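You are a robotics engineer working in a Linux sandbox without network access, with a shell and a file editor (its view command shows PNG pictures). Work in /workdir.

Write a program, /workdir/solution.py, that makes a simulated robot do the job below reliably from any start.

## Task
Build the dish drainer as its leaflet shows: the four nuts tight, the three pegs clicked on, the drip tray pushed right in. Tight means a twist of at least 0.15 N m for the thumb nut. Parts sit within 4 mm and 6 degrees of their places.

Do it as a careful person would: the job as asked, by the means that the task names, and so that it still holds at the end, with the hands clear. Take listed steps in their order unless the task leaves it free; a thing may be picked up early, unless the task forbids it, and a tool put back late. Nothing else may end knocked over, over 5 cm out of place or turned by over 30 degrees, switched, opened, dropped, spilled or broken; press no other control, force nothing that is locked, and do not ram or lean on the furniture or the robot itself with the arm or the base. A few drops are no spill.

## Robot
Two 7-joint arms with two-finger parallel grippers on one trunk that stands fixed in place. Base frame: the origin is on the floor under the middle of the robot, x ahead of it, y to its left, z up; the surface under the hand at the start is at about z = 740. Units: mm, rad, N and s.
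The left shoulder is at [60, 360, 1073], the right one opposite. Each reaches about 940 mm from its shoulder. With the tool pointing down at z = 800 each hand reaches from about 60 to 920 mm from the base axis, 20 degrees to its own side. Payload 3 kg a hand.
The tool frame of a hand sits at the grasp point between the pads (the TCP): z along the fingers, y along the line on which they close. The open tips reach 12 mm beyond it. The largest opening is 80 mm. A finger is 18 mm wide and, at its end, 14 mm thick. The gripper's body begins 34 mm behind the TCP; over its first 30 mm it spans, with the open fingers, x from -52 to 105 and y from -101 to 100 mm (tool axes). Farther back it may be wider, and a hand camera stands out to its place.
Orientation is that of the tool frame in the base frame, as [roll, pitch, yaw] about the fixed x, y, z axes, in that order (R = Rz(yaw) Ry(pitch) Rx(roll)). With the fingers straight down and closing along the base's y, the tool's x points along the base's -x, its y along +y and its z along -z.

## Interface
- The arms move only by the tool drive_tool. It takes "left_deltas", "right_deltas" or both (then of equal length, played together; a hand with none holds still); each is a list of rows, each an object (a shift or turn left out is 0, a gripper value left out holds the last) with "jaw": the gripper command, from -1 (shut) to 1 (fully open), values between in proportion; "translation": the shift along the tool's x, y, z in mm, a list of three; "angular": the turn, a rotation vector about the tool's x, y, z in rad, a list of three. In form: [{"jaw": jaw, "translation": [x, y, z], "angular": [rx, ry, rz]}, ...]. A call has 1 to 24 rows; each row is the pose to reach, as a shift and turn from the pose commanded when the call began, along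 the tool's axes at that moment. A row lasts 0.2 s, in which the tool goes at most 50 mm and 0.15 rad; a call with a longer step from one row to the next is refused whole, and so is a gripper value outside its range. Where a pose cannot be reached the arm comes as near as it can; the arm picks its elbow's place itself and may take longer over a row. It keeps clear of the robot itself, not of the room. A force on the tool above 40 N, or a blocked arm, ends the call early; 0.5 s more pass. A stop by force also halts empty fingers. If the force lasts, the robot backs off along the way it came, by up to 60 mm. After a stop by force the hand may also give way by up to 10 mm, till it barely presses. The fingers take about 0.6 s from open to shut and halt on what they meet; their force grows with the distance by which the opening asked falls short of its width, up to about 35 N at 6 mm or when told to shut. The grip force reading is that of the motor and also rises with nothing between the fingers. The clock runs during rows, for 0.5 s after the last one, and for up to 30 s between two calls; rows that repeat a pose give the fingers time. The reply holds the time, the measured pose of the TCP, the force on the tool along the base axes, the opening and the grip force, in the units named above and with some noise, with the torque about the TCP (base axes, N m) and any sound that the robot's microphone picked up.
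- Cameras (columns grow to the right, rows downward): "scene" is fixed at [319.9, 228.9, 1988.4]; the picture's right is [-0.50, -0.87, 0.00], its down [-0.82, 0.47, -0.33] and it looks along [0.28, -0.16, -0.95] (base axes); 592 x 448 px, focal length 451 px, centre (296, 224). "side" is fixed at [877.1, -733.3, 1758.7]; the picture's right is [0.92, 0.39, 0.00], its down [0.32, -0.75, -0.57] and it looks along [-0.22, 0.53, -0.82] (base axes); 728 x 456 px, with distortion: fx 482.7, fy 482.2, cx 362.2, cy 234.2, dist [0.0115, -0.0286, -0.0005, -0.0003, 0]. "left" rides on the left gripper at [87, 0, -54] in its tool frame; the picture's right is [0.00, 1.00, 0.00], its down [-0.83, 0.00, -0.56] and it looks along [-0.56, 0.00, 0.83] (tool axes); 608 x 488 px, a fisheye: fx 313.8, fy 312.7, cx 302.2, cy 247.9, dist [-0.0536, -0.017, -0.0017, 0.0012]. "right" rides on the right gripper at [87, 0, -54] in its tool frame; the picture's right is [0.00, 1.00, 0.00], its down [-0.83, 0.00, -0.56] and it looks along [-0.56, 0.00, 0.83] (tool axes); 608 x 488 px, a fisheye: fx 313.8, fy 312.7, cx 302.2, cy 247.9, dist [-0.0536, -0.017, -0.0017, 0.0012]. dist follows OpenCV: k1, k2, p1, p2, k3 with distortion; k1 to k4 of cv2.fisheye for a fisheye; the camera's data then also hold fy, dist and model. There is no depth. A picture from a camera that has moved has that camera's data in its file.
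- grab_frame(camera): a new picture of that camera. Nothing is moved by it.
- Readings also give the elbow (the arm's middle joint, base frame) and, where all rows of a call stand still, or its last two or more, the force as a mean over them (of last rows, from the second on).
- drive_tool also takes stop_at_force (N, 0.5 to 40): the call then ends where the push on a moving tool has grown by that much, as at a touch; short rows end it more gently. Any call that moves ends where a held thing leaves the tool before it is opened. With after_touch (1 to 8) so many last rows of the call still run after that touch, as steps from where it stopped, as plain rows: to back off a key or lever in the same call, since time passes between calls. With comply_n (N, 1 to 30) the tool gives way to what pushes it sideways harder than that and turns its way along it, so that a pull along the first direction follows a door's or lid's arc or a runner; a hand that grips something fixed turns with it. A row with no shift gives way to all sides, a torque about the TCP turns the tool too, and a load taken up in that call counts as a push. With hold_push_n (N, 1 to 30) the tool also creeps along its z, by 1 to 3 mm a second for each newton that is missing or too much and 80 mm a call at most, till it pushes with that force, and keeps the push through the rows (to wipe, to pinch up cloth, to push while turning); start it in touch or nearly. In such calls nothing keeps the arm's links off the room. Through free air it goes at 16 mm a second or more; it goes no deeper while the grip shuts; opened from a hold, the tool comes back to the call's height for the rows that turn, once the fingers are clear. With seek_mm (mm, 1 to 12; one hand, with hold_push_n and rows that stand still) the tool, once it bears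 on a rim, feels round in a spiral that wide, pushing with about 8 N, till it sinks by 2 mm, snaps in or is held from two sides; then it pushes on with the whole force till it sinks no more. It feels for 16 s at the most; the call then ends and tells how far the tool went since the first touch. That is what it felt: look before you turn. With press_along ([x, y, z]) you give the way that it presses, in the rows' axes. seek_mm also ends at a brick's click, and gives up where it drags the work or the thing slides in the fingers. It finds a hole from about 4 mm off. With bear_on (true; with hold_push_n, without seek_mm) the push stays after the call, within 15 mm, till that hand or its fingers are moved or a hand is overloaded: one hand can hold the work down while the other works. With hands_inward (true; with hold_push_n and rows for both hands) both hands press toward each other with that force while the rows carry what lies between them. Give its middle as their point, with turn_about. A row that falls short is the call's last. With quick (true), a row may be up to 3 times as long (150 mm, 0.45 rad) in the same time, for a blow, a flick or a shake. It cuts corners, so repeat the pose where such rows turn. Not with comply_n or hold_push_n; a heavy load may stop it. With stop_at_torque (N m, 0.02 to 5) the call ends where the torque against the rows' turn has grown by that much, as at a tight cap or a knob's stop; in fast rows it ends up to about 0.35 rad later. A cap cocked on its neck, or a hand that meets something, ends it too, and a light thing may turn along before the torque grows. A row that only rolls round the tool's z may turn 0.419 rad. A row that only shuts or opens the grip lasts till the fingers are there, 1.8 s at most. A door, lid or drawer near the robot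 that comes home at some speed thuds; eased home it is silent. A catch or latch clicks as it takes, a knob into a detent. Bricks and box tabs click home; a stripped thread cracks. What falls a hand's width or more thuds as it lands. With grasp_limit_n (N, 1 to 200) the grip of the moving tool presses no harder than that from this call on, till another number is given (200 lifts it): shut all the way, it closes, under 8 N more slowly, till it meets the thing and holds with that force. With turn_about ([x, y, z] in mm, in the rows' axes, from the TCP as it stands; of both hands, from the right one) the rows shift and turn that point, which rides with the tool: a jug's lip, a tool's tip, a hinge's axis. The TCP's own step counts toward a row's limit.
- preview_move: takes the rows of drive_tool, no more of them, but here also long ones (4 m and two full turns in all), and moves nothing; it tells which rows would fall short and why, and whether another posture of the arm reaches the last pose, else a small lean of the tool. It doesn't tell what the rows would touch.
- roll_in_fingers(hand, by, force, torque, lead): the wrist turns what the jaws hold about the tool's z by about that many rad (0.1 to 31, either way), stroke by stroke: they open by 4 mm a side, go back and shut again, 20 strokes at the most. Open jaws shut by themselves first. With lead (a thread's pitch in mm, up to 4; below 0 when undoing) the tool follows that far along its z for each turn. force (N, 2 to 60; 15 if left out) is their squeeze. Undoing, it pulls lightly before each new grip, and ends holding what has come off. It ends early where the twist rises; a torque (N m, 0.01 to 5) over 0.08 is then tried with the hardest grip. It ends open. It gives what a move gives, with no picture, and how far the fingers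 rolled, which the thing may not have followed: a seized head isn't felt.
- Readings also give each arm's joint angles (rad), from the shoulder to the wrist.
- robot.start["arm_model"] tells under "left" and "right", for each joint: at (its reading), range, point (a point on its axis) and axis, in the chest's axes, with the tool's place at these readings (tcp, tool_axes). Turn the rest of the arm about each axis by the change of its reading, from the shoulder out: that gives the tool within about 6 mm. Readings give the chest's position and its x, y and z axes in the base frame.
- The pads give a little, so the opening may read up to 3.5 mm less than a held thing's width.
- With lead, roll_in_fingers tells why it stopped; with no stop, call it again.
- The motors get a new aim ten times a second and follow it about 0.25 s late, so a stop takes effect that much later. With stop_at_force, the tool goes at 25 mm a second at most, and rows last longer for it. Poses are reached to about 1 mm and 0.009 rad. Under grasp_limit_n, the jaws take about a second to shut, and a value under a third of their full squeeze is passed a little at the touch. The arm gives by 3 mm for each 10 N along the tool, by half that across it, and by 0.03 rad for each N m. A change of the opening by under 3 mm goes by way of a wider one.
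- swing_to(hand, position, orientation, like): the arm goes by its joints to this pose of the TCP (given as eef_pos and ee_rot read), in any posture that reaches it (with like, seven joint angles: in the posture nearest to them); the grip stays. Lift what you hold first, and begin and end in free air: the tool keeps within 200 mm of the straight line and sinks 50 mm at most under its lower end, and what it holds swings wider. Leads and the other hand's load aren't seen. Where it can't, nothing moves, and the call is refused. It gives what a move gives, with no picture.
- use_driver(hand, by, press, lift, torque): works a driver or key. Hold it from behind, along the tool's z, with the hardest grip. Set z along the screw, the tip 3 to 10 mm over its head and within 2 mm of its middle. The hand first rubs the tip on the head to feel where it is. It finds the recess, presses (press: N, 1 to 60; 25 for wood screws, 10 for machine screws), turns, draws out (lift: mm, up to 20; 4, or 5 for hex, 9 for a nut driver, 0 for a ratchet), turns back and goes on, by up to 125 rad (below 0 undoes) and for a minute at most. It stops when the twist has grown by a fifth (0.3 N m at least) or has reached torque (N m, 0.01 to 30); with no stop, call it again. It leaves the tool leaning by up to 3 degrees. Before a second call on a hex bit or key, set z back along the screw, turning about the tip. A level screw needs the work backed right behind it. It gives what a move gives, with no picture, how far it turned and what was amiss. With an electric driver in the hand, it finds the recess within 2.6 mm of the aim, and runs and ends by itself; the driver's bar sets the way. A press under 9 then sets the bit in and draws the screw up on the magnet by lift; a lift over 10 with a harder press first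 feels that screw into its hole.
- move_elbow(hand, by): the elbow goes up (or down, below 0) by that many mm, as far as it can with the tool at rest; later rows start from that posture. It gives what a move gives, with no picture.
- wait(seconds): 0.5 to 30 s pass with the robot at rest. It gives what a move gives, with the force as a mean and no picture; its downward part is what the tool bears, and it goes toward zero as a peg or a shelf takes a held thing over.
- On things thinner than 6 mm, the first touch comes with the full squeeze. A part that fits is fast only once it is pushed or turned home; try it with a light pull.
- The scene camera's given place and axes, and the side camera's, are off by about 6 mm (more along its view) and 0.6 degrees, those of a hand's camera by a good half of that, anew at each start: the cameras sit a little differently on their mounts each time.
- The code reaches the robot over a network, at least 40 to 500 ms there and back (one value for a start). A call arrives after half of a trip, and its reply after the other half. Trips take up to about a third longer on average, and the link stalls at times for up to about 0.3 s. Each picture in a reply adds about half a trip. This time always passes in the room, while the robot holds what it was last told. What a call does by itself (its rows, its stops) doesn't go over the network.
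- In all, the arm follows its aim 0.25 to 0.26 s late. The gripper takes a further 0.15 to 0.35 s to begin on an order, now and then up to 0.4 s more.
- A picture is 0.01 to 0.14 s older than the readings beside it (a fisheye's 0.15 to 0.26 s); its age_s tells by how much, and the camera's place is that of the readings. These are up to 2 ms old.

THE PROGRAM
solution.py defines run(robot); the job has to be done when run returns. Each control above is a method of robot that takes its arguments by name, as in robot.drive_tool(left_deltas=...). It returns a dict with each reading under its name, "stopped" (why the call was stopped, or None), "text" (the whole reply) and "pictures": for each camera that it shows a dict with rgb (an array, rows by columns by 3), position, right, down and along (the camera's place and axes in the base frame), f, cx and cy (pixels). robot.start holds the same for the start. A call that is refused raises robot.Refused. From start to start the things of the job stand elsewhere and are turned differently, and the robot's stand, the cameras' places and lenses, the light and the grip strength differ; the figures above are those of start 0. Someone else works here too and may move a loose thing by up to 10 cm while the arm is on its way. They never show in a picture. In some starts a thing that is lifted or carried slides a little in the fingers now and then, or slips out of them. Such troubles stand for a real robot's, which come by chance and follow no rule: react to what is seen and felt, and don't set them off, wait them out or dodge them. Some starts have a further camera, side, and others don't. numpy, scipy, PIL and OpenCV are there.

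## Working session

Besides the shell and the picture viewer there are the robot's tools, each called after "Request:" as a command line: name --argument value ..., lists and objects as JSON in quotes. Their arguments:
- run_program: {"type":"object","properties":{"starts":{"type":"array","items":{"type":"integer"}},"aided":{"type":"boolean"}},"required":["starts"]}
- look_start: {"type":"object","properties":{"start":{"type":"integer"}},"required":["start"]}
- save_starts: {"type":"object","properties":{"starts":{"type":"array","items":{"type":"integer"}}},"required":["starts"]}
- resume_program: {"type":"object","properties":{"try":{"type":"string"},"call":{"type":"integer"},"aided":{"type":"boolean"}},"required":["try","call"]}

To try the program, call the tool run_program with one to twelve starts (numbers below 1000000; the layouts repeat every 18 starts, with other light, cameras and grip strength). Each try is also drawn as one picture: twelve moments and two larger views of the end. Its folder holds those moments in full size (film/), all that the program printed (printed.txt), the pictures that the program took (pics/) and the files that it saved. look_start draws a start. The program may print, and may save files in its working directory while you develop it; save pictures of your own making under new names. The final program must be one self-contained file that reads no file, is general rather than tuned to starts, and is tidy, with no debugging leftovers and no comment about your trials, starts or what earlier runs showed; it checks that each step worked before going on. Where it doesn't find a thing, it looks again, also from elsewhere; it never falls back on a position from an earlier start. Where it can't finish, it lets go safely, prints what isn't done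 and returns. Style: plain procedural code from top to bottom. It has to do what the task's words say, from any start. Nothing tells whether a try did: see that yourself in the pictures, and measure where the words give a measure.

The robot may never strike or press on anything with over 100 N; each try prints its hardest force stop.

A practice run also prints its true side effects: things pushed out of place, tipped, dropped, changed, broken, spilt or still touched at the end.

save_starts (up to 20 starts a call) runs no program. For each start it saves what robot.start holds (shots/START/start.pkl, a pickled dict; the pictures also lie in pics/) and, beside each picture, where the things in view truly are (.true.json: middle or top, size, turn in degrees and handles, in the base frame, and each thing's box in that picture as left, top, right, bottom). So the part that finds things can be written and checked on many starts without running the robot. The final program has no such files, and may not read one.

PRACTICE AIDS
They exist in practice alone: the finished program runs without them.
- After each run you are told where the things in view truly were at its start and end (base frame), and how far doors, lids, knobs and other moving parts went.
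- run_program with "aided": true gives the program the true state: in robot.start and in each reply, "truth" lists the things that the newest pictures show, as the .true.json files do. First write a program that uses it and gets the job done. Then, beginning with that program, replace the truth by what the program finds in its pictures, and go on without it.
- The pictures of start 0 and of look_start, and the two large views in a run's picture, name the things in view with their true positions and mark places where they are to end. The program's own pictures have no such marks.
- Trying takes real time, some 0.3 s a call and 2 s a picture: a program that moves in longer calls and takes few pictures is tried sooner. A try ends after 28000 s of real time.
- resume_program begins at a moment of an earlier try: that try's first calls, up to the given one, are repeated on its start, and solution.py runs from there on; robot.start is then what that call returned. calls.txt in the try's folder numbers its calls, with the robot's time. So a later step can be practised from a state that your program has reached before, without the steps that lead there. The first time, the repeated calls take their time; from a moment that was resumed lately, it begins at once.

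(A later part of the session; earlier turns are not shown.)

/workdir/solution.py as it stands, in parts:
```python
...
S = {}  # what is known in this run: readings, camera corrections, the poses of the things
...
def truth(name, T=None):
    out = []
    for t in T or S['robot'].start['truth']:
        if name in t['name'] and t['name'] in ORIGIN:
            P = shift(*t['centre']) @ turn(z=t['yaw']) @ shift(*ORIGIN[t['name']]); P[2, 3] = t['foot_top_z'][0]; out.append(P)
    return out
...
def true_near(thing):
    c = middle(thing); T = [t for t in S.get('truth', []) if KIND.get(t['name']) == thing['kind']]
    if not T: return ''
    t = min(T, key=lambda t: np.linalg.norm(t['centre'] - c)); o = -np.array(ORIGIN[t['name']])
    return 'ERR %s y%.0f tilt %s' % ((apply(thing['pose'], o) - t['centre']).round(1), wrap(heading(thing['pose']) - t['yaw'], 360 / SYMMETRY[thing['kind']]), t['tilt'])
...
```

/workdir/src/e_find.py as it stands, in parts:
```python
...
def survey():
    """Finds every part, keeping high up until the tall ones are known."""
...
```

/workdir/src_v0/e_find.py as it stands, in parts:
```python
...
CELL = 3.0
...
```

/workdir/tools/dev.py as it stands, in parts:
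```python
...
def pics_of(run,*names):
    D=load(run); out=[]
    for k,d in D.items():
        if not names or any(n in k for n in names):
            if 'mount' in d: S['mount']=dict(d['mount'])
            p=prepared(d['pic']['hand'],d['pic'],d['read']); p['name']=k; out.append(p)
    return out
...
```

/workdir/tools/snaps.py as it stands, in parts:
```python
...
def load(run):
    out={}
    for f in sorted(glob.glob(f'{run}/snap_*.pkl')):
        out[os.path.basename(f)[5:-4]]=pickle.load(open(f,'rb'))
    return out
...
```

Request:
run_program --starts '[12,3]' --aided true

```text
start 12: the program crashed; ended at 38 s after 18 calls; force stops 0; side effects: none; picture: runs/021_start12/film.png
truly, at the start (base frame, mm): drainer frame middle [502.0, -79.0, 776.0], turned -22.0 degrees; drainer drip tray middle [383.0, 348.0, 760.0], turned -92.0 degrees; square post middle [641.0, -340.0, 831.0], turned -90.0 degrees; square post middle [640.0, -430.0, 831.0], turned -90.0 degrees; square post middle [721.0, -340.0, 831.0], turned -90.0 degrees; square post middle [720.0, -430.0, 831.0], turned -90.0 degrees; upper basket middle [624.0, 340.0, 774.0], turned -92.0 degrees; drainer cutlery cup middle [523.0, -349.0, 798.0], turned 154.0 degrees; thumb nut middle [337.0, -292.0, 757.0], turned -147.0 degrees; thumb nut middle [322.0, -405.0, 757.0], turned -170.0 degrees; thumb nut middle [391.0, -450.0, 757.0], turned -177.0 degrees; thumb nut middle [448.0, -595.0, 749.0], turned -39.0 degrees; glass peg middle [425.0, -354.0, 779.0], turned -164.0 degrees; glass peg middle [445.0, -432.0, 779.0], turned 44.0 degrees; glass peg middle [507.0, -461.0, 779.0], turned -176.0 degrees; parts board middle [540.0, -409.0, 759.0], turned -90.0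 degrees
truly, at the end (base frame, mm): drainer frame middle [502.0, -79.0, 776.0], turned -22.0 degrees; drainer drip tray middle [383.0, 348.0, 760.0], turned -92.0 degrees; square post middle [641.0, -340.0, 831.0], turned -90.0 degrees; square post middle [640.0, -430.0, 831.0], turned -90.0 degrees; square post middle [721.0, -340.0, 831.0], turned -90.0 degrees; square post middle [720.0, -430.0, 831.0], turned -90.0 degrees; upper basket middle [624.0, 340.0, 774.0], turned -92.0 degrees; drainer cutlery cup middle [523.0, -349.0, 798.0], turned 154.0 degrees; thumb nut middle [337.0, -292.0, 757.0], turned -147.0 degrees; thumb nut middle [322.0, -405.0, 757.0], turned -170.0 degrees; thumb nut middle [391.0, -450.0, 757.0], turned -177.0 degrees; thumb nut middle [448.0, -595.0, 749.0], turned -39.0 degrees; glass peg middle [425.0, -354.0, 779.0], turned -164.0 degrees; glass peg middle [445.0, -432.0, 779.0], turned 44.0 degrees; glass peg middle [507.0, -461.0, 779.0], turned -176.0 degrees; parts board middle [504.0, 344.0, 744.0], turned -92.0 degrees
   0.0 #0  == survey
solution.py:749: RuntimeWarning: overflow encountered in multiply
  return cv2.distanceTransform((~mask).astype(np.uint8), cv2.DIST_L2, 5) * CELL
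Traceback (most recent call last):
  File "solution.py", line 1545, in run
    build()
    ~~~~~^^
  File "solution.py", line 1525, in build
    persist(survey)
    ~~~~~~~^^^^^^^^
  File "solution.py", line 1579, in g
    try: r = f(*a, **k)
             ~^^^^^^^^^
  File "solution.py", line 1518, in persist
    return step(*arguments)
  File "solution.py", line 936, in survey
    calibrate(pics)
    ~~~~~~~~~^^^^^^
  File "solution.py", line 1579, in g
    try: r = f(*a, **k)
             ~^^^^^^^^^
  File "solution.py", line 901, in calibrate
    T = fit(showing(pics, spot(T)), 'frame', T, ON_TABLE, (12, 8), thick)
            ~~~~~~~^^^^^^^^^^^^^^^
  File "solution.py", line 855, in showing
    near = sorted((pic for pic in pics if shows(pic, point)), key=lambda pic: np.linalg.norm(eye(pic)[0] - point))
  File "solution.py", line 855, in <genexpr>
    near = sorted((pic for pic in pics if shows(pic, point)), key=lambda pic: np.linalg.norm(eye(pic)[0] - point))
                                          ~~~~~^^^^^^^^^^^^
  File "solution.py", line 436, in shows
    return sample(pic['free'], project(pic, points)) > 250
           ~~~~~~^^^^^^^^^^^^^^^^^^^^^^^^^^^^^^^^^^^
  File "solution.py", line 351, in sample
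    return values.reshape(-1, *image.shape[2:])[:len(flat)].reshape(*pixels.shape[:-1], *image.shape[2:])
           ~~~~~~~~~~~~~~~~~~~~~~~~~~~~~~~~~~~~~~~~~~~~~~~~~~~~~~~~^^^^^^^^^^^^^^^^^^^^^^^^^^^^^^^^^^^^^^
TypeError: reshape() takes exactly 1 argument (0 given)

start 3: the program crashed; ended at 36 s after 18 calls; force stops 0; side effects: none; picture: runs/021_start3/film.png
truly, at the start (base frame, mm): drainer frame middle [578.0, -35.0, 776.0], turned 26.0 degrees; drainer drip tray middle [454.0, 377.0, 760.0], turned -85.0 degrees; square post middle [689.0, -295.0, 831.0], turned -90.0 degrees; square post middle [689.0, -385.0, 831.0], turned -90.0 degrees; square post middle [769.0, -295.0, 831.0], turned -90.0 degrees; square post middle [769.0, -385.0, 831.0], turned -90.0 degrees; upper basket middle [694.0, 397.0, 774.0], turned -85.0 degrees; drainer cutlery cup middle [669.0, -464.0, 798.0], turned -3.0 degrees; thumb nut middle [377.0, -276.0, 757.0], turned 175.0 degrees; thumb nut middle [389.0, -329.0, 757.0], turned -32.0 degrees; thumb nut middle [317.0, -305.0, 749.0], turned -75.0 degrees; thumb nut middle [393.0, -398.0, 757.0], turned 98.0 degrees; glass peg middle [504.0, -253.0, 779.0], turned -75.0 degrees; glass peg middle [489.0, -360.0, 779.0], turned -90.0 degrees; glass peg middle [513.0, -422.0, 779.0], turned -117.0 degrees; parts board middle [589.0, -365.0, 759.0], turned -90.0 degrees
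truly, at the end (base frame, mm): drainer frame middle [578.0, -35.0, 776.0], turned 26.0 degrees; drainer drip tray middle [454.0, 377.0, 760.0], turned -85.0 degrees; square post middle [689.0, -295.0, 831.0], turned -90.0 degrees; square post middle [689.0, -385.0, 831.0], turned -90.0 degrees; square post middle [769.0, -295.0, 831.0], turned -90.0 degrees; square post middle [769.0, -385.0, 831.0], turned -90.0 degrees; upper basket middle [694.0, 397.0, 774.0], turned -85.0 degrees; drainer cutlery cup middle [669.0, -464.0, 798.0], turned -3.0 degrees; thumb nut middle [377.0, -276.0, 757.0], turned 175.0 degrees; thumb nut middle [389.0, -329.0, 757.0], turned -32.0 degrees; thumb nut middle [317.0, -305.0, 749.0], turned -75.0 degrees; thumb nut middle [393.0, -398.0, 757.0], turned 98.0 degrees; glass peg middle [504.0, -253.0, 779.0], turned -75.0 degrees; glass peg middle [489.0, -360.0, 779.0], turned -90.0 degrees; glass peg middle [513.0, -422.0, 779.0], turned -117.0 degrees; parts board middle [575.0, 387.0, 744.0], turned -85.0 degrees
   0.0 #0  == survey
solution.py:749: RuntimeWarning: overflow encountered in multiply
  return cv2.distanceTransform((~mask).astype(np.uint8), cv2.DIST_L2, 5) * CELL
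Traceback (most recent call last):
  File "solution.py", line 1545, in run
    build()
    ~~~~~^^
  File "solution.py", line 1525, in build
    persist(survey)
    ~~~~~~~^^^^^^^^
  File "solution.py", line 1579, in g
    try: r = f(*a, **k)
             ~^^^^^^^^^
  File "solution.py", line 1518, in persist
    return step(*arguments)
  File "solution.py", line 936, in survey
    calibrate(pics)
    ~~~~~~~~~^^^^^^
  File "solution.py", line 1579, in g
    try: r = f(*a, **k)
             ~^^^^^^^^^
  File "solution.py", line 901, in calibrate
    T = fit(showing(pics, spot(T)), 'frame', T, ON_TABLE, (12, 8), thick)
            ~~~~~~~^^^^^^^^^^^^^^^
  File "solution.py", line 855, in showing
    near = sorted((pic for pic in pics if shows(pic, point)), key=lambda pic: np.linalg.norm(eye(pic)[0] - point))
  File "solution.py", line 855, in <genexpr>
    near = sorted((pic for pic in pics if shows(pic, point)), key=lambda pic: np.linalg.norm(eye(pic)[0] - point))
                                          ~~~~~^^^^^^^^^^^^
  File "solution.py", line 436, in shows
    return sample(pic['free'], project(pic, points)) > 250
           ~~~~~~^^^^^^^^^^^^^^^^^^^^^^^^^^^^^^^^^^^
  File "solution.py", line 351, in sample
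    return values.reshape(-1, *image.shape[2:])[:len(flat)].reshape(*pixels.shape[:-1], *image.shape[2:])
           ~~~~~~~~~~~~~~~~~~~~~~~~~~~~~~~~~~~~~~~~~~~~~~~~~~~~~~~~^^^^^^^^^^^^^^^^^^^^^^^^^^^^^^^^^^^^^^
TypeError: reshape() takes exactly 1 argument (0 given)
```

```bash
cd /workdir && python3 - <<'E'
p='src/c_see.py'; s=open(p).read()
s=s.replace(".reshape(*pixels.shape[:-1], *image.shape[2:])",".reshape(pixels.shape[:-1] + image.shape[2:])")
open(p,'w').write(s)
p='src/e_find.py'; s=open(p).read()
s=s.replace("return cv2.distanceTransform((~mask).astype(np.uint8), cv2.DIST_L2, 5) * CELL","return np.minimum(cv2.distanceTransform((~mask).astype(np.uint8), cv2.DIST_L2, 5), 1e4) * CELL")
open(p,'w').write(s)
E
./mk.sh /tmp/m0.py
cat > tools/offsurvey.py <<'E'
from dev import *
import solution as sol
for st in map(int,sys.argv[1:]):
    run=f'runs/020_start{st}'; t0=time.time()
    S['calibrated']=False
    sv=pics_of(run,'survey'); ca=pics_of(run,'calib')
    def vw(target,d,subject=None,pitches=(0,0),hand=None):
        if hand: return [p for p in ca if p['hand']==hand]
        print('   VIEW',target); return []
    sol.views=vw; sol.look_round=lambda:list(sv)
    print('###',st,len(sv),len(ca))
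    try: survey()
    except Trouble as e: print('TROUBLE',e)
    S['truth']=pickle.load(open(run+'/truth.pkl','rb'))
    for t in S['things']:
        if t['kind']!='holder': print('  ',t['kind'],true_near(t))
    print('cpu',time.time()-t0)
E
export OMP_NUM_THREADS=1; python3 tools/offsurvey.py 1 4
```

```text
### 1 8 6
   0.0 #0  calibrated [550.8   4.2 740.2] y-12.9 t[0. 0.] {'right': array([-0.8,  1.9, -2.5, -0.6,  2.5,  5.3]), 'left': array([ -0.4,  -2.5,  -5.2, -10.5,   0.3,  -2.8])}
   0.0 #0  found basket ['[706.8 413.6 748.6] y-88.9 t[ 0.2 -0.2]']
   0.0 #0  found tray ['[450.8 367.3 749.8] y-174.8 t[-0.2  0.8]']
   0.0 #0  found cup ['[ 614.4 -282.5  747.7] y129.7 t[ 0.1 -0.3]']
   0.0 #0  found post ['[ 690.4 -246.9  765. ] y-4.7 t[-1.   1.4]', '[ 687.6 -333.9  747.5] y1.5 t[ 0.5 -0.5]', '[ 768.1 -336.3  741.4] y-7.4 t[0.3 0.5]', '[ 768.9 -246.1  737.2] y-1.2 t[0.1 0.6]']
   0.0 #0  found peg ['[ 505.1 -244.3  748.2] y0.0 t[0. 0.]', '[ 495.9 -362.2  748.2] y0.0 t[0. 0.]', '[ 515.  -303.4  748.2] y0.0 t[0. 0.]']
   VIEW [ 528.   -516.    749.57]
   VIEW [ 180.   -459.    749.57]
   VIEW [ 210.   -516.    749.57]
   VIEW [ 225.   -420.    749.57]
TROUBLE a nut is nowhere to be seen
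   frame ERR [-0.4  0.8  0.2] y0 tilt 0
   basket ERR [-0.6  0.4  0.9] y0 tilt 0
   tray ERR [-0.6  1.4  1.6] y0 tilt 0
   cup ERR [-0.5  0.2 -0.3] y-0 tilt 0
   post ERR [-0.1  0.  17.4] y-5 tilt 0
   post ERR [-0.7  0.4 -0. ] y1 tilt 0
   post ERR [-0.5 -0.6 -6.1] y-7 tilt 0
   post ERR [ -0.   -0.3 -10.3] y-1 tilt 0
   peg ERR [-0.9  0.7  0.2] y2 tilt 0
   peg ERR [-1.1  0.8  0.2] y-5 tilt 0
   peg ERR [-1.   0.6  0.2] y-2 tilt 0
   nut ERR [-0.6  1.2  0.6] y2 tilt 0
   nut ERR [-1.2  0.9  0.6] y5 tilt 0
   nut ERR [-1.1  1.   0.6] y5 tilt 0
cpu 29.597046852111816
### 4 8 6
   0.0 #0  calibrated [575.2   7.7 740.1] y-29.1 t[0. 0.] {'right': array([-1.6, -2.3,  7.5, -3.8,  8.7, -0.9]), 'left': array([ 0.2,  1.3, -2.2, -1.2,  0.1,  0.6])}
   0.0 #0  found basket ['[698.5 375.4 748.1] y-91.6 t[ 0.1 -0. ]']
   0.0 #0  found tray ['[393.9 359.6 749.7] y79.1 t[-1.2  0. ]']
   VIEW [ 903.   -432.    789.84]
   VIEW [ 951.   -417.    789.84]
   VIEW [ 855.   -447.    789.84]
   VIEW [ 939.   -468.    789.84]
TROUBLE a cup is nowhere to be seen
   frame ERR [ 0.1 -0.2  0.1] y-0 tilt 0
   basket ERR [-0.   0.6  0.4] y0 tilt 0
   tray ERR [-1.7  1.5  2. ] y0 tilt 0
cpu 13.53040075302124
```

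Request:
run_program --starts '[12,3]' --aided true

```text
start 12: the program ran to its end; ended at 558 s after 240 calls; force stops 0; side effects: none; picture: runs/022_start12/film.png
truly, at the start (base frame, mm): drainer frame middle [502.0, -79.0, 776.0], turned -22.0 degrees; drainer drip tray middle [383.0, 348.0, 760.0], turned -92.0 degrees; square post middle [641.0, -340.0, 831.0], turned -90.0 degrees; square post middle [640.0, -430.0, 831.0], turned -90.0 degrees; square post middle [721.0, -340.0, 831.0], turned -90.0 degrees; square post middle [720.0, -430.0, 831.0], turned -90.0 degrees; upper basket middle [624.0, 340.0, 774.0], turned -92.0 degrees; drainer cutlery cup middle [523.0, -349.0, 798.0], turned 154.0 degrees; thumb nut middle [337.0, -292.0, 757.0], turned -147.0 degrees; thumb nut middle [322.0, -405.0, 757.0], turned -170.0 degrees; thumb nut middle [391.0, -450.0, 757.0], turned -177.0 degrees; thumb nut middle [448.0, -595.0, 749.0], turned -39.0 degrees; glass peg middle [425.0, -354.0, 779.0], turned -164.0 degrees; glass peg middle [445.0, -432.0, 779.0], turned 44.0 degrees; glass peg middle [507.0, -461.0, 779.0], turned -176.0 degrees; parts board middle [540.0, -409.0, 759.0], turned -90.0 degrees
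truly, at the end (base frame, mm): drainer frame middle [569.0, -86.0, 776.0], turned -89.0 degrees; drainer drip tray middle [549.0, -58.0, 752.0], turned -89.0 degrees; square post middle [641.0, -340.0, 831.0], turned -90.0 degrees; square post middle [640.0, -430.0, 831.0], turned -90.0 degrees; square post middle [721.0, -340.0, 831.0], turned -90.0 degrees; square post middle [720.0, -430.0, 831.0], turned -90.0 degrees; upper basket middle [624.0, 340.0, 774.0], turned -92.0 degrees; drainer cutlery cup middle [523.0, -349.0, 798.0], turned 154.0 degrees; thumb nut middle [337.0, -292.0, 757.0], turned -147.0 degrees; thumb nut middle [322.0, -405.0, 757.0], turned -170.0 degrees; thumb nut middle [391.0, -450.0, 757.0], turned -177.0 degrees; thumb nut middle [448.0, -595.0, 749.0], turned -39.0 degrees; glass peg middle [425.0, -354.0, 779.0], turned -164.0 degrees; glass peg middle [445.0, -432.0, 779.0], turned 44.0 degrees; glass peg middle [507.0, -461.0, 779.0], turned -176.0 degrees; parts board middle [504.0, 344.0, 744.0], turned -92.0 degrees
04.1 #215  ! drive_tool  ['stops so far: 1'] [436.  -58.1 806.4] [1.6 0.1 0.1]
 508.2 #216  ! drive_tool  ['stops so far: 1'] [ 594.3 -104.3  906.1] [ 0.3  0.3 -0.2]
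 512.7 #218  ! drive_tool  ['stops so far: 1'] [607.1 -24.6 904.2] [-0.4 -0.1  0.4]
 512.7 #219  drainer [-0.1 -0.2  0. ] y-0.0 t[0. 0.] 2
 512.7 #219  on seat tray [ 5.3 -2.7 -0.1] y-0.9 t[0.2 0.2] ERR [-0.2 -5.1  0.3] y-1 tilt 0
 517.2 #220  ! drive_tool  ['stops so far: 1'] [435.4 -62.6 806.8] [-0.4  0.1  0.3]
 520.6 #222  ! drive_tool  ['stops so far: 1'] [448.3 -62.9 759.1] [-0.3  0.7 -0.2]
 521.9 #223  ! drive_tool  ['stops so far: 1'] [448.3 -63.1 758. ] [ 0.48 -0.01  0.16]
 523.2 #224  ! drive_tool  ['stops so far: 1'] [448.6 -62.1 758.8] [-0.34  0.21  0.02]
 525.3 #225  ! drive_tool  ['stops so far: 1'] [447.7 -61.3 759. ] [-0.05  1.86  0.15]
 525.3 #225  closed right tray cost 1.0 pitch 14 w 50.0 path 0
 526.6 #226  ! drive_tool stopped in row 2 (right hand): the force on the tool changed by as much as was asked; the commanded pose now lies on the row's line, as far along as the tool got ['stops so far: 1'] [448.  -60.5 758.9] [-0.5 -0.3  0.8]
 528.3 #227  ! drive_tool  ['stops so far: 1'] [448.  -60.6 758.9] [-0.17 -0.08  0.19]
 530.3 #228  ! drive_tool  ['stops so far: 1'] [435.1 -61.2 807.1] [-0.2 -0.4  0.1]
Setback: the tray does not go right in.
 530.3 #228  RECOVER
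 532.4 #229    ! drive_tool  ['stops so far: 1'] [429.7 -60.1 831.6] [ 0.4 -0.5  0.8]
 536.5 #230  ! drive_tool  ['stops so far: 1'] [ 593.5 -107.7  905. ] [-0.8  0.8  0.5]
 541.0 #232  ! drive_tool  ['stops so far: 1'] [607.7 -26.3 905.3] [ 0.5 -0.3  0.4]
 541.0 #233  drainer [0.4 0.4 0. ] y0.2 t[0. 0.] 2
 541.0 #233  on seat tray NOT SEEN ERR [ 1.5 -3.1  0.4] y-1 tilt 0
Setback: the tray is not seen in the frame.
 541.0 #233  RECOVER
 543.7 #234    ! drive_tool  ['stops so far: 1'] [606.7 -24.9 930.6] [ 0.2  1.4 -0.3]
 545.9 #235  ! drive_tool  ['stops so far: 1'] [607.1 -25.2 905.8] [-0.3 -1.   0.3]
 550.0 #237  ! drive_tool  ['stops so far: 1'] [608.3 -96.9 905. ] [-0.1  0.1  0. ]
 550.0 #238  drainer [ 0.2  0.  -0. ] y0.0 t[0. 0.] 2
 550.0 #238  on seat tray NOT SEEN ERR [ 1.5 -3.2  0.4] y-1 tilt 0
Setback: the tray is not seen in the frame.
Not done: basket, cup, post, post, post, post, peg, peg, peg, nut, nut, nut, nut
 550.0 #238  RECOVER
 552.6 #239    ! drive_tool  ['stops so far: 1'] [607.8 -95.9 930. ] [ 0.  -0.2 -0.1]
 557.8 #240  ! drive_tool  ['stops so far: 1'] [ 330.4 -431.  1128.2] [-0.5 -0.6 -0.2]

start 3: the program ran to its end; ended at 419 s after 169 calls; force stops 0; side effects: none; picture: runs/022_start3/film.png
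truly, at the start (base frame, mm): drainer frame middle [578.0, -35.0, 776.0], turned 26.0 degrees; drainer drip tray middle [454.0, 377.0, 760.0], turned -85.0 degrees; square post middle [689.0, -295.0, 831.0], turned -90.0 degrees; square post middle [689.0, -385.0, 831.0], turned -90.0 degrees; square post middle [769.0, -295.0, 831.0], turned -90.0 degrees; square post middle [769.0, -385.0, 831.0], turned -90.0 degrees; upper basket middle [694.0, 397.0, 774.0], turned -85.0 degrees; drainer cutlery cup middle [669.0, -464.0, 798.0], turned -3.0 degrees; thumb nut middle [377.0, -276.0, 757.0], turned 175.0 degrees; thumb nut middle [389.0, -329.0, 757.0], turned -32.0 degrees; thumb nut middle [317.0, -305.0, 749.0], turned -75.0 degrees; thumb nut middle [393.0, -398.0, 757.0], turned 98.0 degrees; glass peg middle [504.0, -253.0, 779.0], turned -75.0 degrees; glass peg middle [489.0, -360.0, 779.0], turned -90.0 degrees; glass peg middle [513.0, -422.0, 779.0], turned -117.0 degrees; parts board middle [589.0, -365.0, 759.0], turned -90.0 degrees
truly, at the end (base frame, mm): drainer frame middle [577.0, -27.0, 776.0], turned -72.0 degrees; drainer drip tray middle [554.0, -6.0, 752.0], turned -73.0 degrees; square post middle [689.0, -295.0, 831.0], turned -90.0 degrees; square post middle [689.0, -385.0, 831.0], turned -90.0 degrees; square post middle [769.0, -295.0, 831.0], turned -90.0 degrees; square post middle [769.0, -385.0, 831.0], turned -90.0 degrees; upper basket middle [694.0, 397.0, 774.0], turned -85.0 degrees; drainer cutlery cup middle [669.0, -464.0, 798.0], turned -3.0 degrees; thumb nut middle [377.0, -276.0, 757.0], turned 175.0 degrees; thumb nut middle [389.0, -329.0, 757.0], turned -32.0 degrees; thumb nut middle [317.0, -305.0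, 749.0], turned -75.0 degrees; thumb nut middle [393.0, -398.0, 757.0], turned 98.0 degrees; glass peg middle [504.0, -253.0, 779.0], turned -75.0 degrees; glass peg middle [489.0, -360.0, 779.0], turned -90.0 degrees; glass peg middle [513.0, -422.0, 779.0], turned -117.0 degrees
.6 738.6] y26.4 t[-0.1 -0.1] 0.97 ERR [ 0.3 -0.  -1.4] y0 tilt 0
 141.4 #49  closed right frame cost 0.3 pitch 12 w 3.6 path 0
 145.0 #51  regard [-0.9  3.6 -7.3] y-0.1 t[-0.  -5.7] 0.97 ERR [ 0.4 -0.3 -0.6] y0 tilt 6
 170.7 #60  located frame [568.7  -0.2 738.9] y-72.5 t[-0.  0.] 0.97 ERR [ 0.3 -0.4 -1.1] y-0 tilt 0
 170.7 #60  == fit_tray
 183.2 #65  located tray [470.  378.7 748.6] y-85.1 t[-0.3  0. ] 0.90 ERR [0.  0.4 0.5] y-0 tilt 0
Setback: the tray is no longer where it was seen.
 190.6 #68  RECOVER
 202.8 #74  located tray [470.  378.6 747.6] y-85.1 t[-0.3  0.1] 0.93 ERR [-0.   0.3 -0.5] y-0 tilt 0
 216.6 #80  closed left tray cost 0.3 pitch 0 w 2.3 path 0
 219.4 #82  regard [-0.8  2.  -2.6] y-0.1 t[1.7 0.4] 0.94 ERR [ 1.5  0.7 -0.4] y-0 tilt 1
 228.3 #85  regard [ 0.   0.1 -0.8] y-0.0 t[0.4 0.2] 0.95 ERR [ 1.8  0.4 -1.4] y0 tilt 0
 228.3 #85  drainer [-0.4  0.7  0. ] y-0.4 t[0. 0.] 1
Setback: the tray does not go in between the legs.
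 232.9 #88  RECOVER
 245.4 #92    lowered [0.3 0.4 2.6] y0.0 t[-0.2 -0.2] [ 0.1  0.3 -1.7] True
 258.5 #98  located tray [469.1 379.1 747.9] y-84.9 t[-0.4  0.1] 0.90 ERR [ 0.   0.6 -0.2] y0 tilt 0
 275.1 #106  closed left tray cost 0.4 pitch 0 w 2.7 path 0
 277.9 #108  regard [-0.6  0.1 -2.2] y-0.1 t[2.1 0.3] 0.92 ERR [ 0.6 -0.2 -0.5] y-0 tilt 1
 288.8 #112  regard [ 0.1  0.5 -0.9] y-0.0 t[0.2 0.3] 0.84 ERR [ 0.7  0.2 -0.5] y0 tilt 1
 288.8 #112  drainer [0.2 1.  0. ] y0.0 t[0. 0.] 1
 318.6 #127  drainer [ 0.2 -1.6  0. ] y0.4 t[0. 0.] 2
 318.6 #127  on seat tray [  -2.3 -149.     0. ] y0.1 t[0. 0.] ERR [-0.2  0.9 -0.8] y1 tilt 0
 338.8 #135  closed left tray cost 0.9 pitch 24 w 49.7 path 0
 363.7 #144  drainer [0.2 0.2 0. ] y-0.0 t[0. 0.] 2
 363.7 #144  on seat tray [ -0.5 -68.9  -0.7] y-0.1 t[0.3 0.3] ERR [ 2.   1.4 -1.4] y0 tilt 0
 373.2 #148  closed right tray cost 0.8 pitch 14 w 49.8 path 0
 392.5 #156  drainer [0.  0.4 0. ] y-0.0 t[0. 0.] 2
 392.5 #156  on seat tray NOT SEEN ERR [ 1.4  1.4 -1. ] y0 tilt 0
Setback: the tray is not seen in the frame.
 392.5 #156  RECOVER
 400.7 #161  drainer [ 0.  -0.1 -0. ] y0.0 t[0. 0.] 2
 400.7 #161  on seat tray NOT SEEN ERR [ 1.4  1.3 -1. ] y0 tilt 0
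Setback: the tray is not seen in the frame.
 400.7 #161  RECOVER
 409.1 #166  drainer [-0.3 -0.1 -0. ] y-0.0 t[0. 0.] 2
 409.1 #166  on seat tray NOT SEEN ERR [ 1.1  1.6 -1. ] y0 tilt 0
Setback: the tray is not seen in the frame.
Not done: basket, cup, post, post, post, post, peg, peg, peg, nut, nut, nut, nut
 409.1 #166  RECOVER
```

```bash
cd /workdir && grep -v "drive_tool  \['stops so far" runs/022_start12/printed.txt | cut -c1-260; echo; grep -v "drive_tool  \['stops so far" runs/022_start3/printed.txt | head -24| cut -c1-260
```

```text
   0.0 #0  == survey
  78.0 #33  calibrated [476.3 -68.6 740.4] y-22.1 t[0. 0.] {'right': array([ 1.3,  0.9,  2.9, -0.8,  7.7,  1.8]), 'left': array([  0.6,  -1.6,  -5.8, -11.6,  -2.6,   1.9])}
  78.0 #33  found basket ['[632.6 339.8 748.2] y-92.0 t[ 0.  -0.1]']
  78.0 #33  found tray ['[399.3 348.3 749.8] y88.0 t[-0.2  0. ]']
  78.0 #33  found cup ['[ 522.3 -349.3  748.6] y155.0 t[0.1 0. ]']
  78.0 #33  found post ['[ 639.9 -339.4  744.3] y1.3 t[ 0.6 -0.5]', '[ 639.8 -430.6  747.6] y0.8 t[0.3 0.3]', '[ 721.  -432.3  749.7] y-0.4 t[-0.4  0.9]', '[ 720.9 -340.8  748.2] y0.0 t[-0.   0.1]']
  78.0 #33  found peg ['[ 445.1 -431.8  748.4] y0.0 t[0. 0.]', '[ 424.7 -353.4  748.4] y0.0 t[0. 0.]', '[ 506.7 -461.2  748.4] y0.0 t[0. 0.]']
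 128.4 #47  found nut ['[ 322.6 -404.9  748.4] y0.0 t[0. 0.]', '[ 337.1 -291.9  748.4] y0.0 t[0. 0.]', '[ 391.2 -450.4  748.4] y0.0 t[0. 0.]', '[795.7 248.6 766.4] y137.7 t[-17.9  23.5]']
 128.4 #47  == place_frame
 128.4 #47  site [570.  -56.  740.4] y-90.0 t[0. 0.] []
 149.7 #52  located frame [476.3 -68.8 740.5] y-22.1 t[0.1 0. ] 0.99 ERR [ 0.7 -0.5  0.5] y-0 tilt 0
 164.3 #60  closed right frame cost 0.3 pitch 12 w 3.9 path 0
 167.9 #62  regard [ -0.2  12.  -17.8] y0.1 t[ -0.2 -12.9] 0.91 ERR [ 0.5 -0.3  0.9] y-0 tilt 13
 192.6 #71  located frame [568.3 -55.9 740.2] y-90.2 t[ 0.1 -0.1] 0.98 ERR [ 0.3 -0.4  0.2] y-0 tilt 0
 192.6 #71  == fit_tray
 199.7 #73  ! drive_tool stopped in row 5 (left hand): the arm was blocked (forearm on something outside); the commanded pose is now the measured one ['the left forearm leant on something, up to 18 N', 'stops so far: 1'] [ 342.9  420.  1109.3] [-0.1 -0.4  0. ]
 201.2 #74  ! move_elbow  ['stops so far: 1'] [ 342.2  419.1 1109.3] [-0.1 -0.5  0.9]
Setback: the left hand did not get to its place (stopped in row 5 (left hand): the arm was blocked (forearm on something outside); the commanded pose is now the measured one).
 201.2 #74  RECOVER
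 211.6 #78  located tray [399.2 348.  748.9] y-92.0 t[-0.   0.1] 0.97 ERR [0.2 0.6 0.9] y-0 tilt 0
 227.2 #84  closed left tray cost 1.0 pitch 18 w 3.0 path 0
 230.1 #86  regard [-1.   0.4 -0.9] y-0.0 t[ 1.6 -0.6] 0.95 ERR [-0.   0.2  1.7] y-0 tilt 1
 238.5 #89  regard [ 0.3  0.3 -2.8] y0.1 t[-1.6  1.1] 0.90 ERR [1.2 0.5 0.1] y-0 tilt 1
 238.5 #89  drainer NOT SEEN 1
 238.5 #89  LOCATE DRAINER
 250.1 #93  drainer [-0.1  0.3  0. ] y0.0 t[0. 0.] 2
 258.6 #96  regard [ 0.2 -0.   0.8] y-0.1 t[-0.2 -0.1] 0.90 ERR [0.6 0.8 1.2] y-0 tilt 1
 258.6 #96  drainer NOT SEEN 1
 288.9 #110  drainer [ 0.4 -0.2  0. ] y-0.0 t[0. 0.] 2
 288.9 #110  on seat tray [  -0.7 -150.3    0. ] y0.5 t[0. 0.] ERR [ 0.2 -0.   0.4] y0 tilt 0
 295.5 #112  ! move_elbow  ['stops so far: 1'] [ 328.4 -431.7 1128. ] [0.  0.  0.8]
 313.3 #121  closed left tray cost 1.0 pitch 14 w 50.0 path 0
 321.1 #123  ! drive_tool stopped in row 8 (left hand): the force on the tool changed by as much as was asked; the commanded pose now lies on the row's line, as far along as the tool got ['stops so far: 1'] [440.1 -55.3 757.8] [-0.5 -0.4  0.2]
 341.1 #131  drainer [-0.3 -0.   0. ] y-0.0 t[0. 0.] 2
 341.1 #131  on seat tray [ -0.9 -10.4  -0.4] y0.4 t[-0.   0.2] ERR [0.1 0.9 0.1] y0 tilt 0
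 356.2 #139  closed right tray cost 0.8 pitch 14 w 49.6 path 0
 358.8 #141  ! drive_tool stopped in row 4 (right hand): the force on the tool changed by as much as was asked; the commanded pose now lies on the row's line, as far along as the tool got ['stops so far: 1'] [443.4 -55.8 758.7] [-0.2  0.5  0.2]
 371.1 #147  drainer [ 0.2 -0.1  0. ] y-0.0 t[0. 0.] 2
 371.1 #147  on seat tray [-0.4 -8.4 -0.7] y-0.2 t[0.  0.4] ERR [ 0.1  1.4 -0.2] y-0 tilt 0
 382.8 #153  closed right tray cost 0.8 pitch 14 w 49.4 path 0
 385.4 #155  ! drive_tool stopped in row 4 (right hand): the force on the tool changed by as much as was asked; the commanded pose now lies on the row's line, as far along as the tool got ['stops so far: 1'] [444.3 -55.  758.7] [ 0.3 -0.6  1.1]
 397.9 #161  drainer [-0.1 -0.1  0. ] y0.0 t[0. 0.] 2
 397.9 #161  on seat tray [-1.6 -6.3 -1. ] y-0.0 t[-0.1  0.6] ERR [ 0.   1.7 -0.4] y-0 tilt 0
 412.6 #169  closed right tray cost 0.8 pitch 14 w 49.7 path 0
 414.9 #171  ! drive_tool stopped in row 3 (right hand): the force on the tool changed by as much as was asked; the commanded pose now lies on the row's line, as far along as the tool got ['stops so far: 1'] [443.8 -56.1 758.8] [0.2 2.9 3.9]
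Setback: the tray does not go right in.
 418.5 #173  RECOVER
 429.5 #178  drainer [0.1 0.2 0. ] y0.0 t[0. 0.] 2
 429.5 #178  on seat tray [ 5.8 -6.  -0.1] y0.1 t[-0.2  0.1] ERR [ 0.4 -4.9  0.3] y-0 tilt 0
 444.4 #186  closed right tray cost 0.8 pitch 14 w 49.8 path 0
 445.5 #187  ! drive_tool stopped in row 2 (right hand): the force on the tool changed by as much as was asked; the commanded pose now lies on the row's line, as far along as the tool got ['stops so far: 1'] [444.4 -60.8 759.1] [-0.5  0.3  1.1]
 458.8 #193  drainer [1.6 0.  0. ] y0.5 t[0. 0.] 2
 458.8 #193  on seat tray [-1.5 -5.1 -0.3] y1.1 t[0.1 0.1] ERR [0.4 1.3 0.1] y0 tilt 0
 470.2 #198  closed right tray cost 0.9 pitch 14 w 49.9 path 0
 472.9 #200  ! drive_tool stopped in row 5 (right hand): the force on the tool changed by as much as was asked; the commanded pose now lies on the row's line, as far along as the tool got ['stops so far: 1'] [447.8 -58.3 758.6] [0.1 0.6 0.2]
 487.0 #206  ! move_elbow  ['stops so far: 1'] [606.9 -21.9 904.5] [-0.1 -0.4  0.1]
 487.0 #207  drainer [0.1 0.2 0. ] y0.0 t[0. 0.] 2
 487.0 #207  on seat tray [-0.3 -2.8  0.1] y-0.5 t[-0.1  0.1] ERR [0.8 0.4 0.5] y-0 tilt 0
 498.7 #212  closed right tray cost 1.0 pitch 14 w 49.8 path 0
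 499.6 #213  ! drive_tool stopped in row 1 (right hand): the force on the tool changed by as much as was asked; the commanded pose now lies on the row's line, as far along as the tool got ['stops so far: 1'] [448.6 -58.2 758.6] [-0.2  0.3  1.2]
 512.7 #219  drainer [-0.1 -0.2  0. ] y-0.0 t[0. 0.] 2
 512.7 #219  on seat tray [ 5.3 -2.7 -0.1] y-0.9 t[0.2 0.2] ERR [-0.2 -5.1  0.3] y-1 tilt 0
 525.3 #225  closed right tray cost 1.0 pitch 14 w 50.0 path 0
 526.6 #226  ! drive_tool stopped in row 2 (right hand): the force on the tool changed by as much as was asked; the commanded pose now lies on the row's line, as far along as the tool got ['stops so far: 1'] [448.  -60.5 758.9] [-0.5 -0.3  0.8]
Setback: the tray does not go right in.
 530.3 #228  RECOVER
 541.0 #233  drainer [0.4 0.4 0. ] y0.2 t[0. 0.] 2
 541.0 #233  on seat tray NOT SEEN ERR [ 1.5 -3.1  0.4] y-1 tilt 0
Setback: the tray is not seen in the frame.
 541.0 #233  RECOVER
 550.0 #238  drainer [ 0.2  0.  -0. ] y0.0 t[0. 0.] 2
 550.0 #238  on seat tray NOT SEEN ERR [ 1.5 -3.2  0.4] y-1 tilt 0
Setback: the tray is not seen in the frame.
Not done: basket, cup, post, post, post, post, peg, peg, peg, nut, nut, nut, nut
 550.0 #238  RECOVER

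   0.0 #0  == survey
  75.8 #34  calibrated [553.  -47.1 739.2] y26.3 t[0. 0.] {'right': array([ 1.3, -0.6, -0.9, -5.5, -3.2,  1.2]), 'left': array([ 0.1, -1.8,  7. ,  0. ,  1.7, -5. ])}
  75.8 #34  found basket ['[703.2 398.1 747.1] y-85.1 t[-0.  -0.1]']
  75.8 #34  found tray ['[469.8 378.8 748.9] y-85.1 t[0.  0.3]']
  75.8 #34  found cup ['[ 669.6 -464.8  747.3] y-2.8 t[-0.5  0.7]']
 101.9 #38  found post ['[ 687.3 -385.3  746.6] y0.3 t[0.8 0. ]', '[ 688.2 -294.2  738.4] y-0.9 t[ 0.5 -0.2]', '[ 768.9 -297.4  737.5] y92.8 t[0.6 1.8]', '[ 769.2 -384.9  746.1] y-1.6 t[0.  0.1]']
 101.9 #38  found peg ['[ 489.1 -359.7  747.2] y0.0 t[0. 0.]', '[ 504.1 -252.5  747.2] y0.0 t[0. 0.]', '[ 513.1 -421.8  747.2] y0.0 t[0. 0.]']
 101.9 #38  found nut ['[ 393.1 -397.5  747.2] y0.0 t[0. 0.]', '[ 389.2 -328.3  747.2] y0.0 t[0. 0.]', '[ 377.4 -275.1  747.2] y0.0 t[0. 0.]', '[ 317.5 -304.2  739.2] y0.0 t[0. 0.]']
 101.9 #38  == place_frame
 101.9 #38  site [570.    0.  739.2] y-72.0 t[0. 0.] []
 128.7 #42  located frame [552.8 -47.6 738.6] y26.4 t[-0.1 -0.1] 0.97 ERR [ 0.3 -0.  -1.4] y0 tilt 0
 141.4 #49  closed right frame cost 0.3 pitch 12 w 3.6 path 0
 145.0 #51  regard [-0.9  3.6 -7.3] y-0.1 t[-0.  -5.7] 0.97 ERR [ 0.4 -0.3 -0.6] y0 tilt 6
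 170.7 #60  located frame [568.7  -0.2 738.9] y-72.5 t[-0.  0.] 0.97 ERR [ 0.3 -0.4 -1.1] y-0 tilt 0
 170.7 #60  == fit_tray
 183.2 #65  located tray [470.  378.7 748.6] y-85.1 t[-0.3  0. ] 0.90 ERR [0.  0.4 0.5] y-0 tilt 0
Setback: the tray is no longer where it was seen.
 190.6 #68  RECOVER
 202.8 #74  located tray [470.  378.6 747.6] y-85.1 t[-0.3  0.1] 0.93 ERR [-0.   0.3 -0.5] y-0 tilt 0
 216.6 #80  closed left tray cost 0.3 pitch 0 w 2.3 path 0
 219.4 #82  regard [-0.8  2.  -2.6] y-0.1 t[1.7 0.4] 0.94 ERR [ 1.5  0.7 -0.4] y-0 tilt 1
 228.3 #85  regard [ 0.   0.1 -0.8] y-0.0 t[0.4 0.2] 0.95 ERR [ 1.8  0.4 -1.4] y0 tilt 0
 228.3 #85  drainer [-0.4  0.7  0. ] y-0.4 t[0. 0.] 1
Setback: the tray does not go in between the legs.
```

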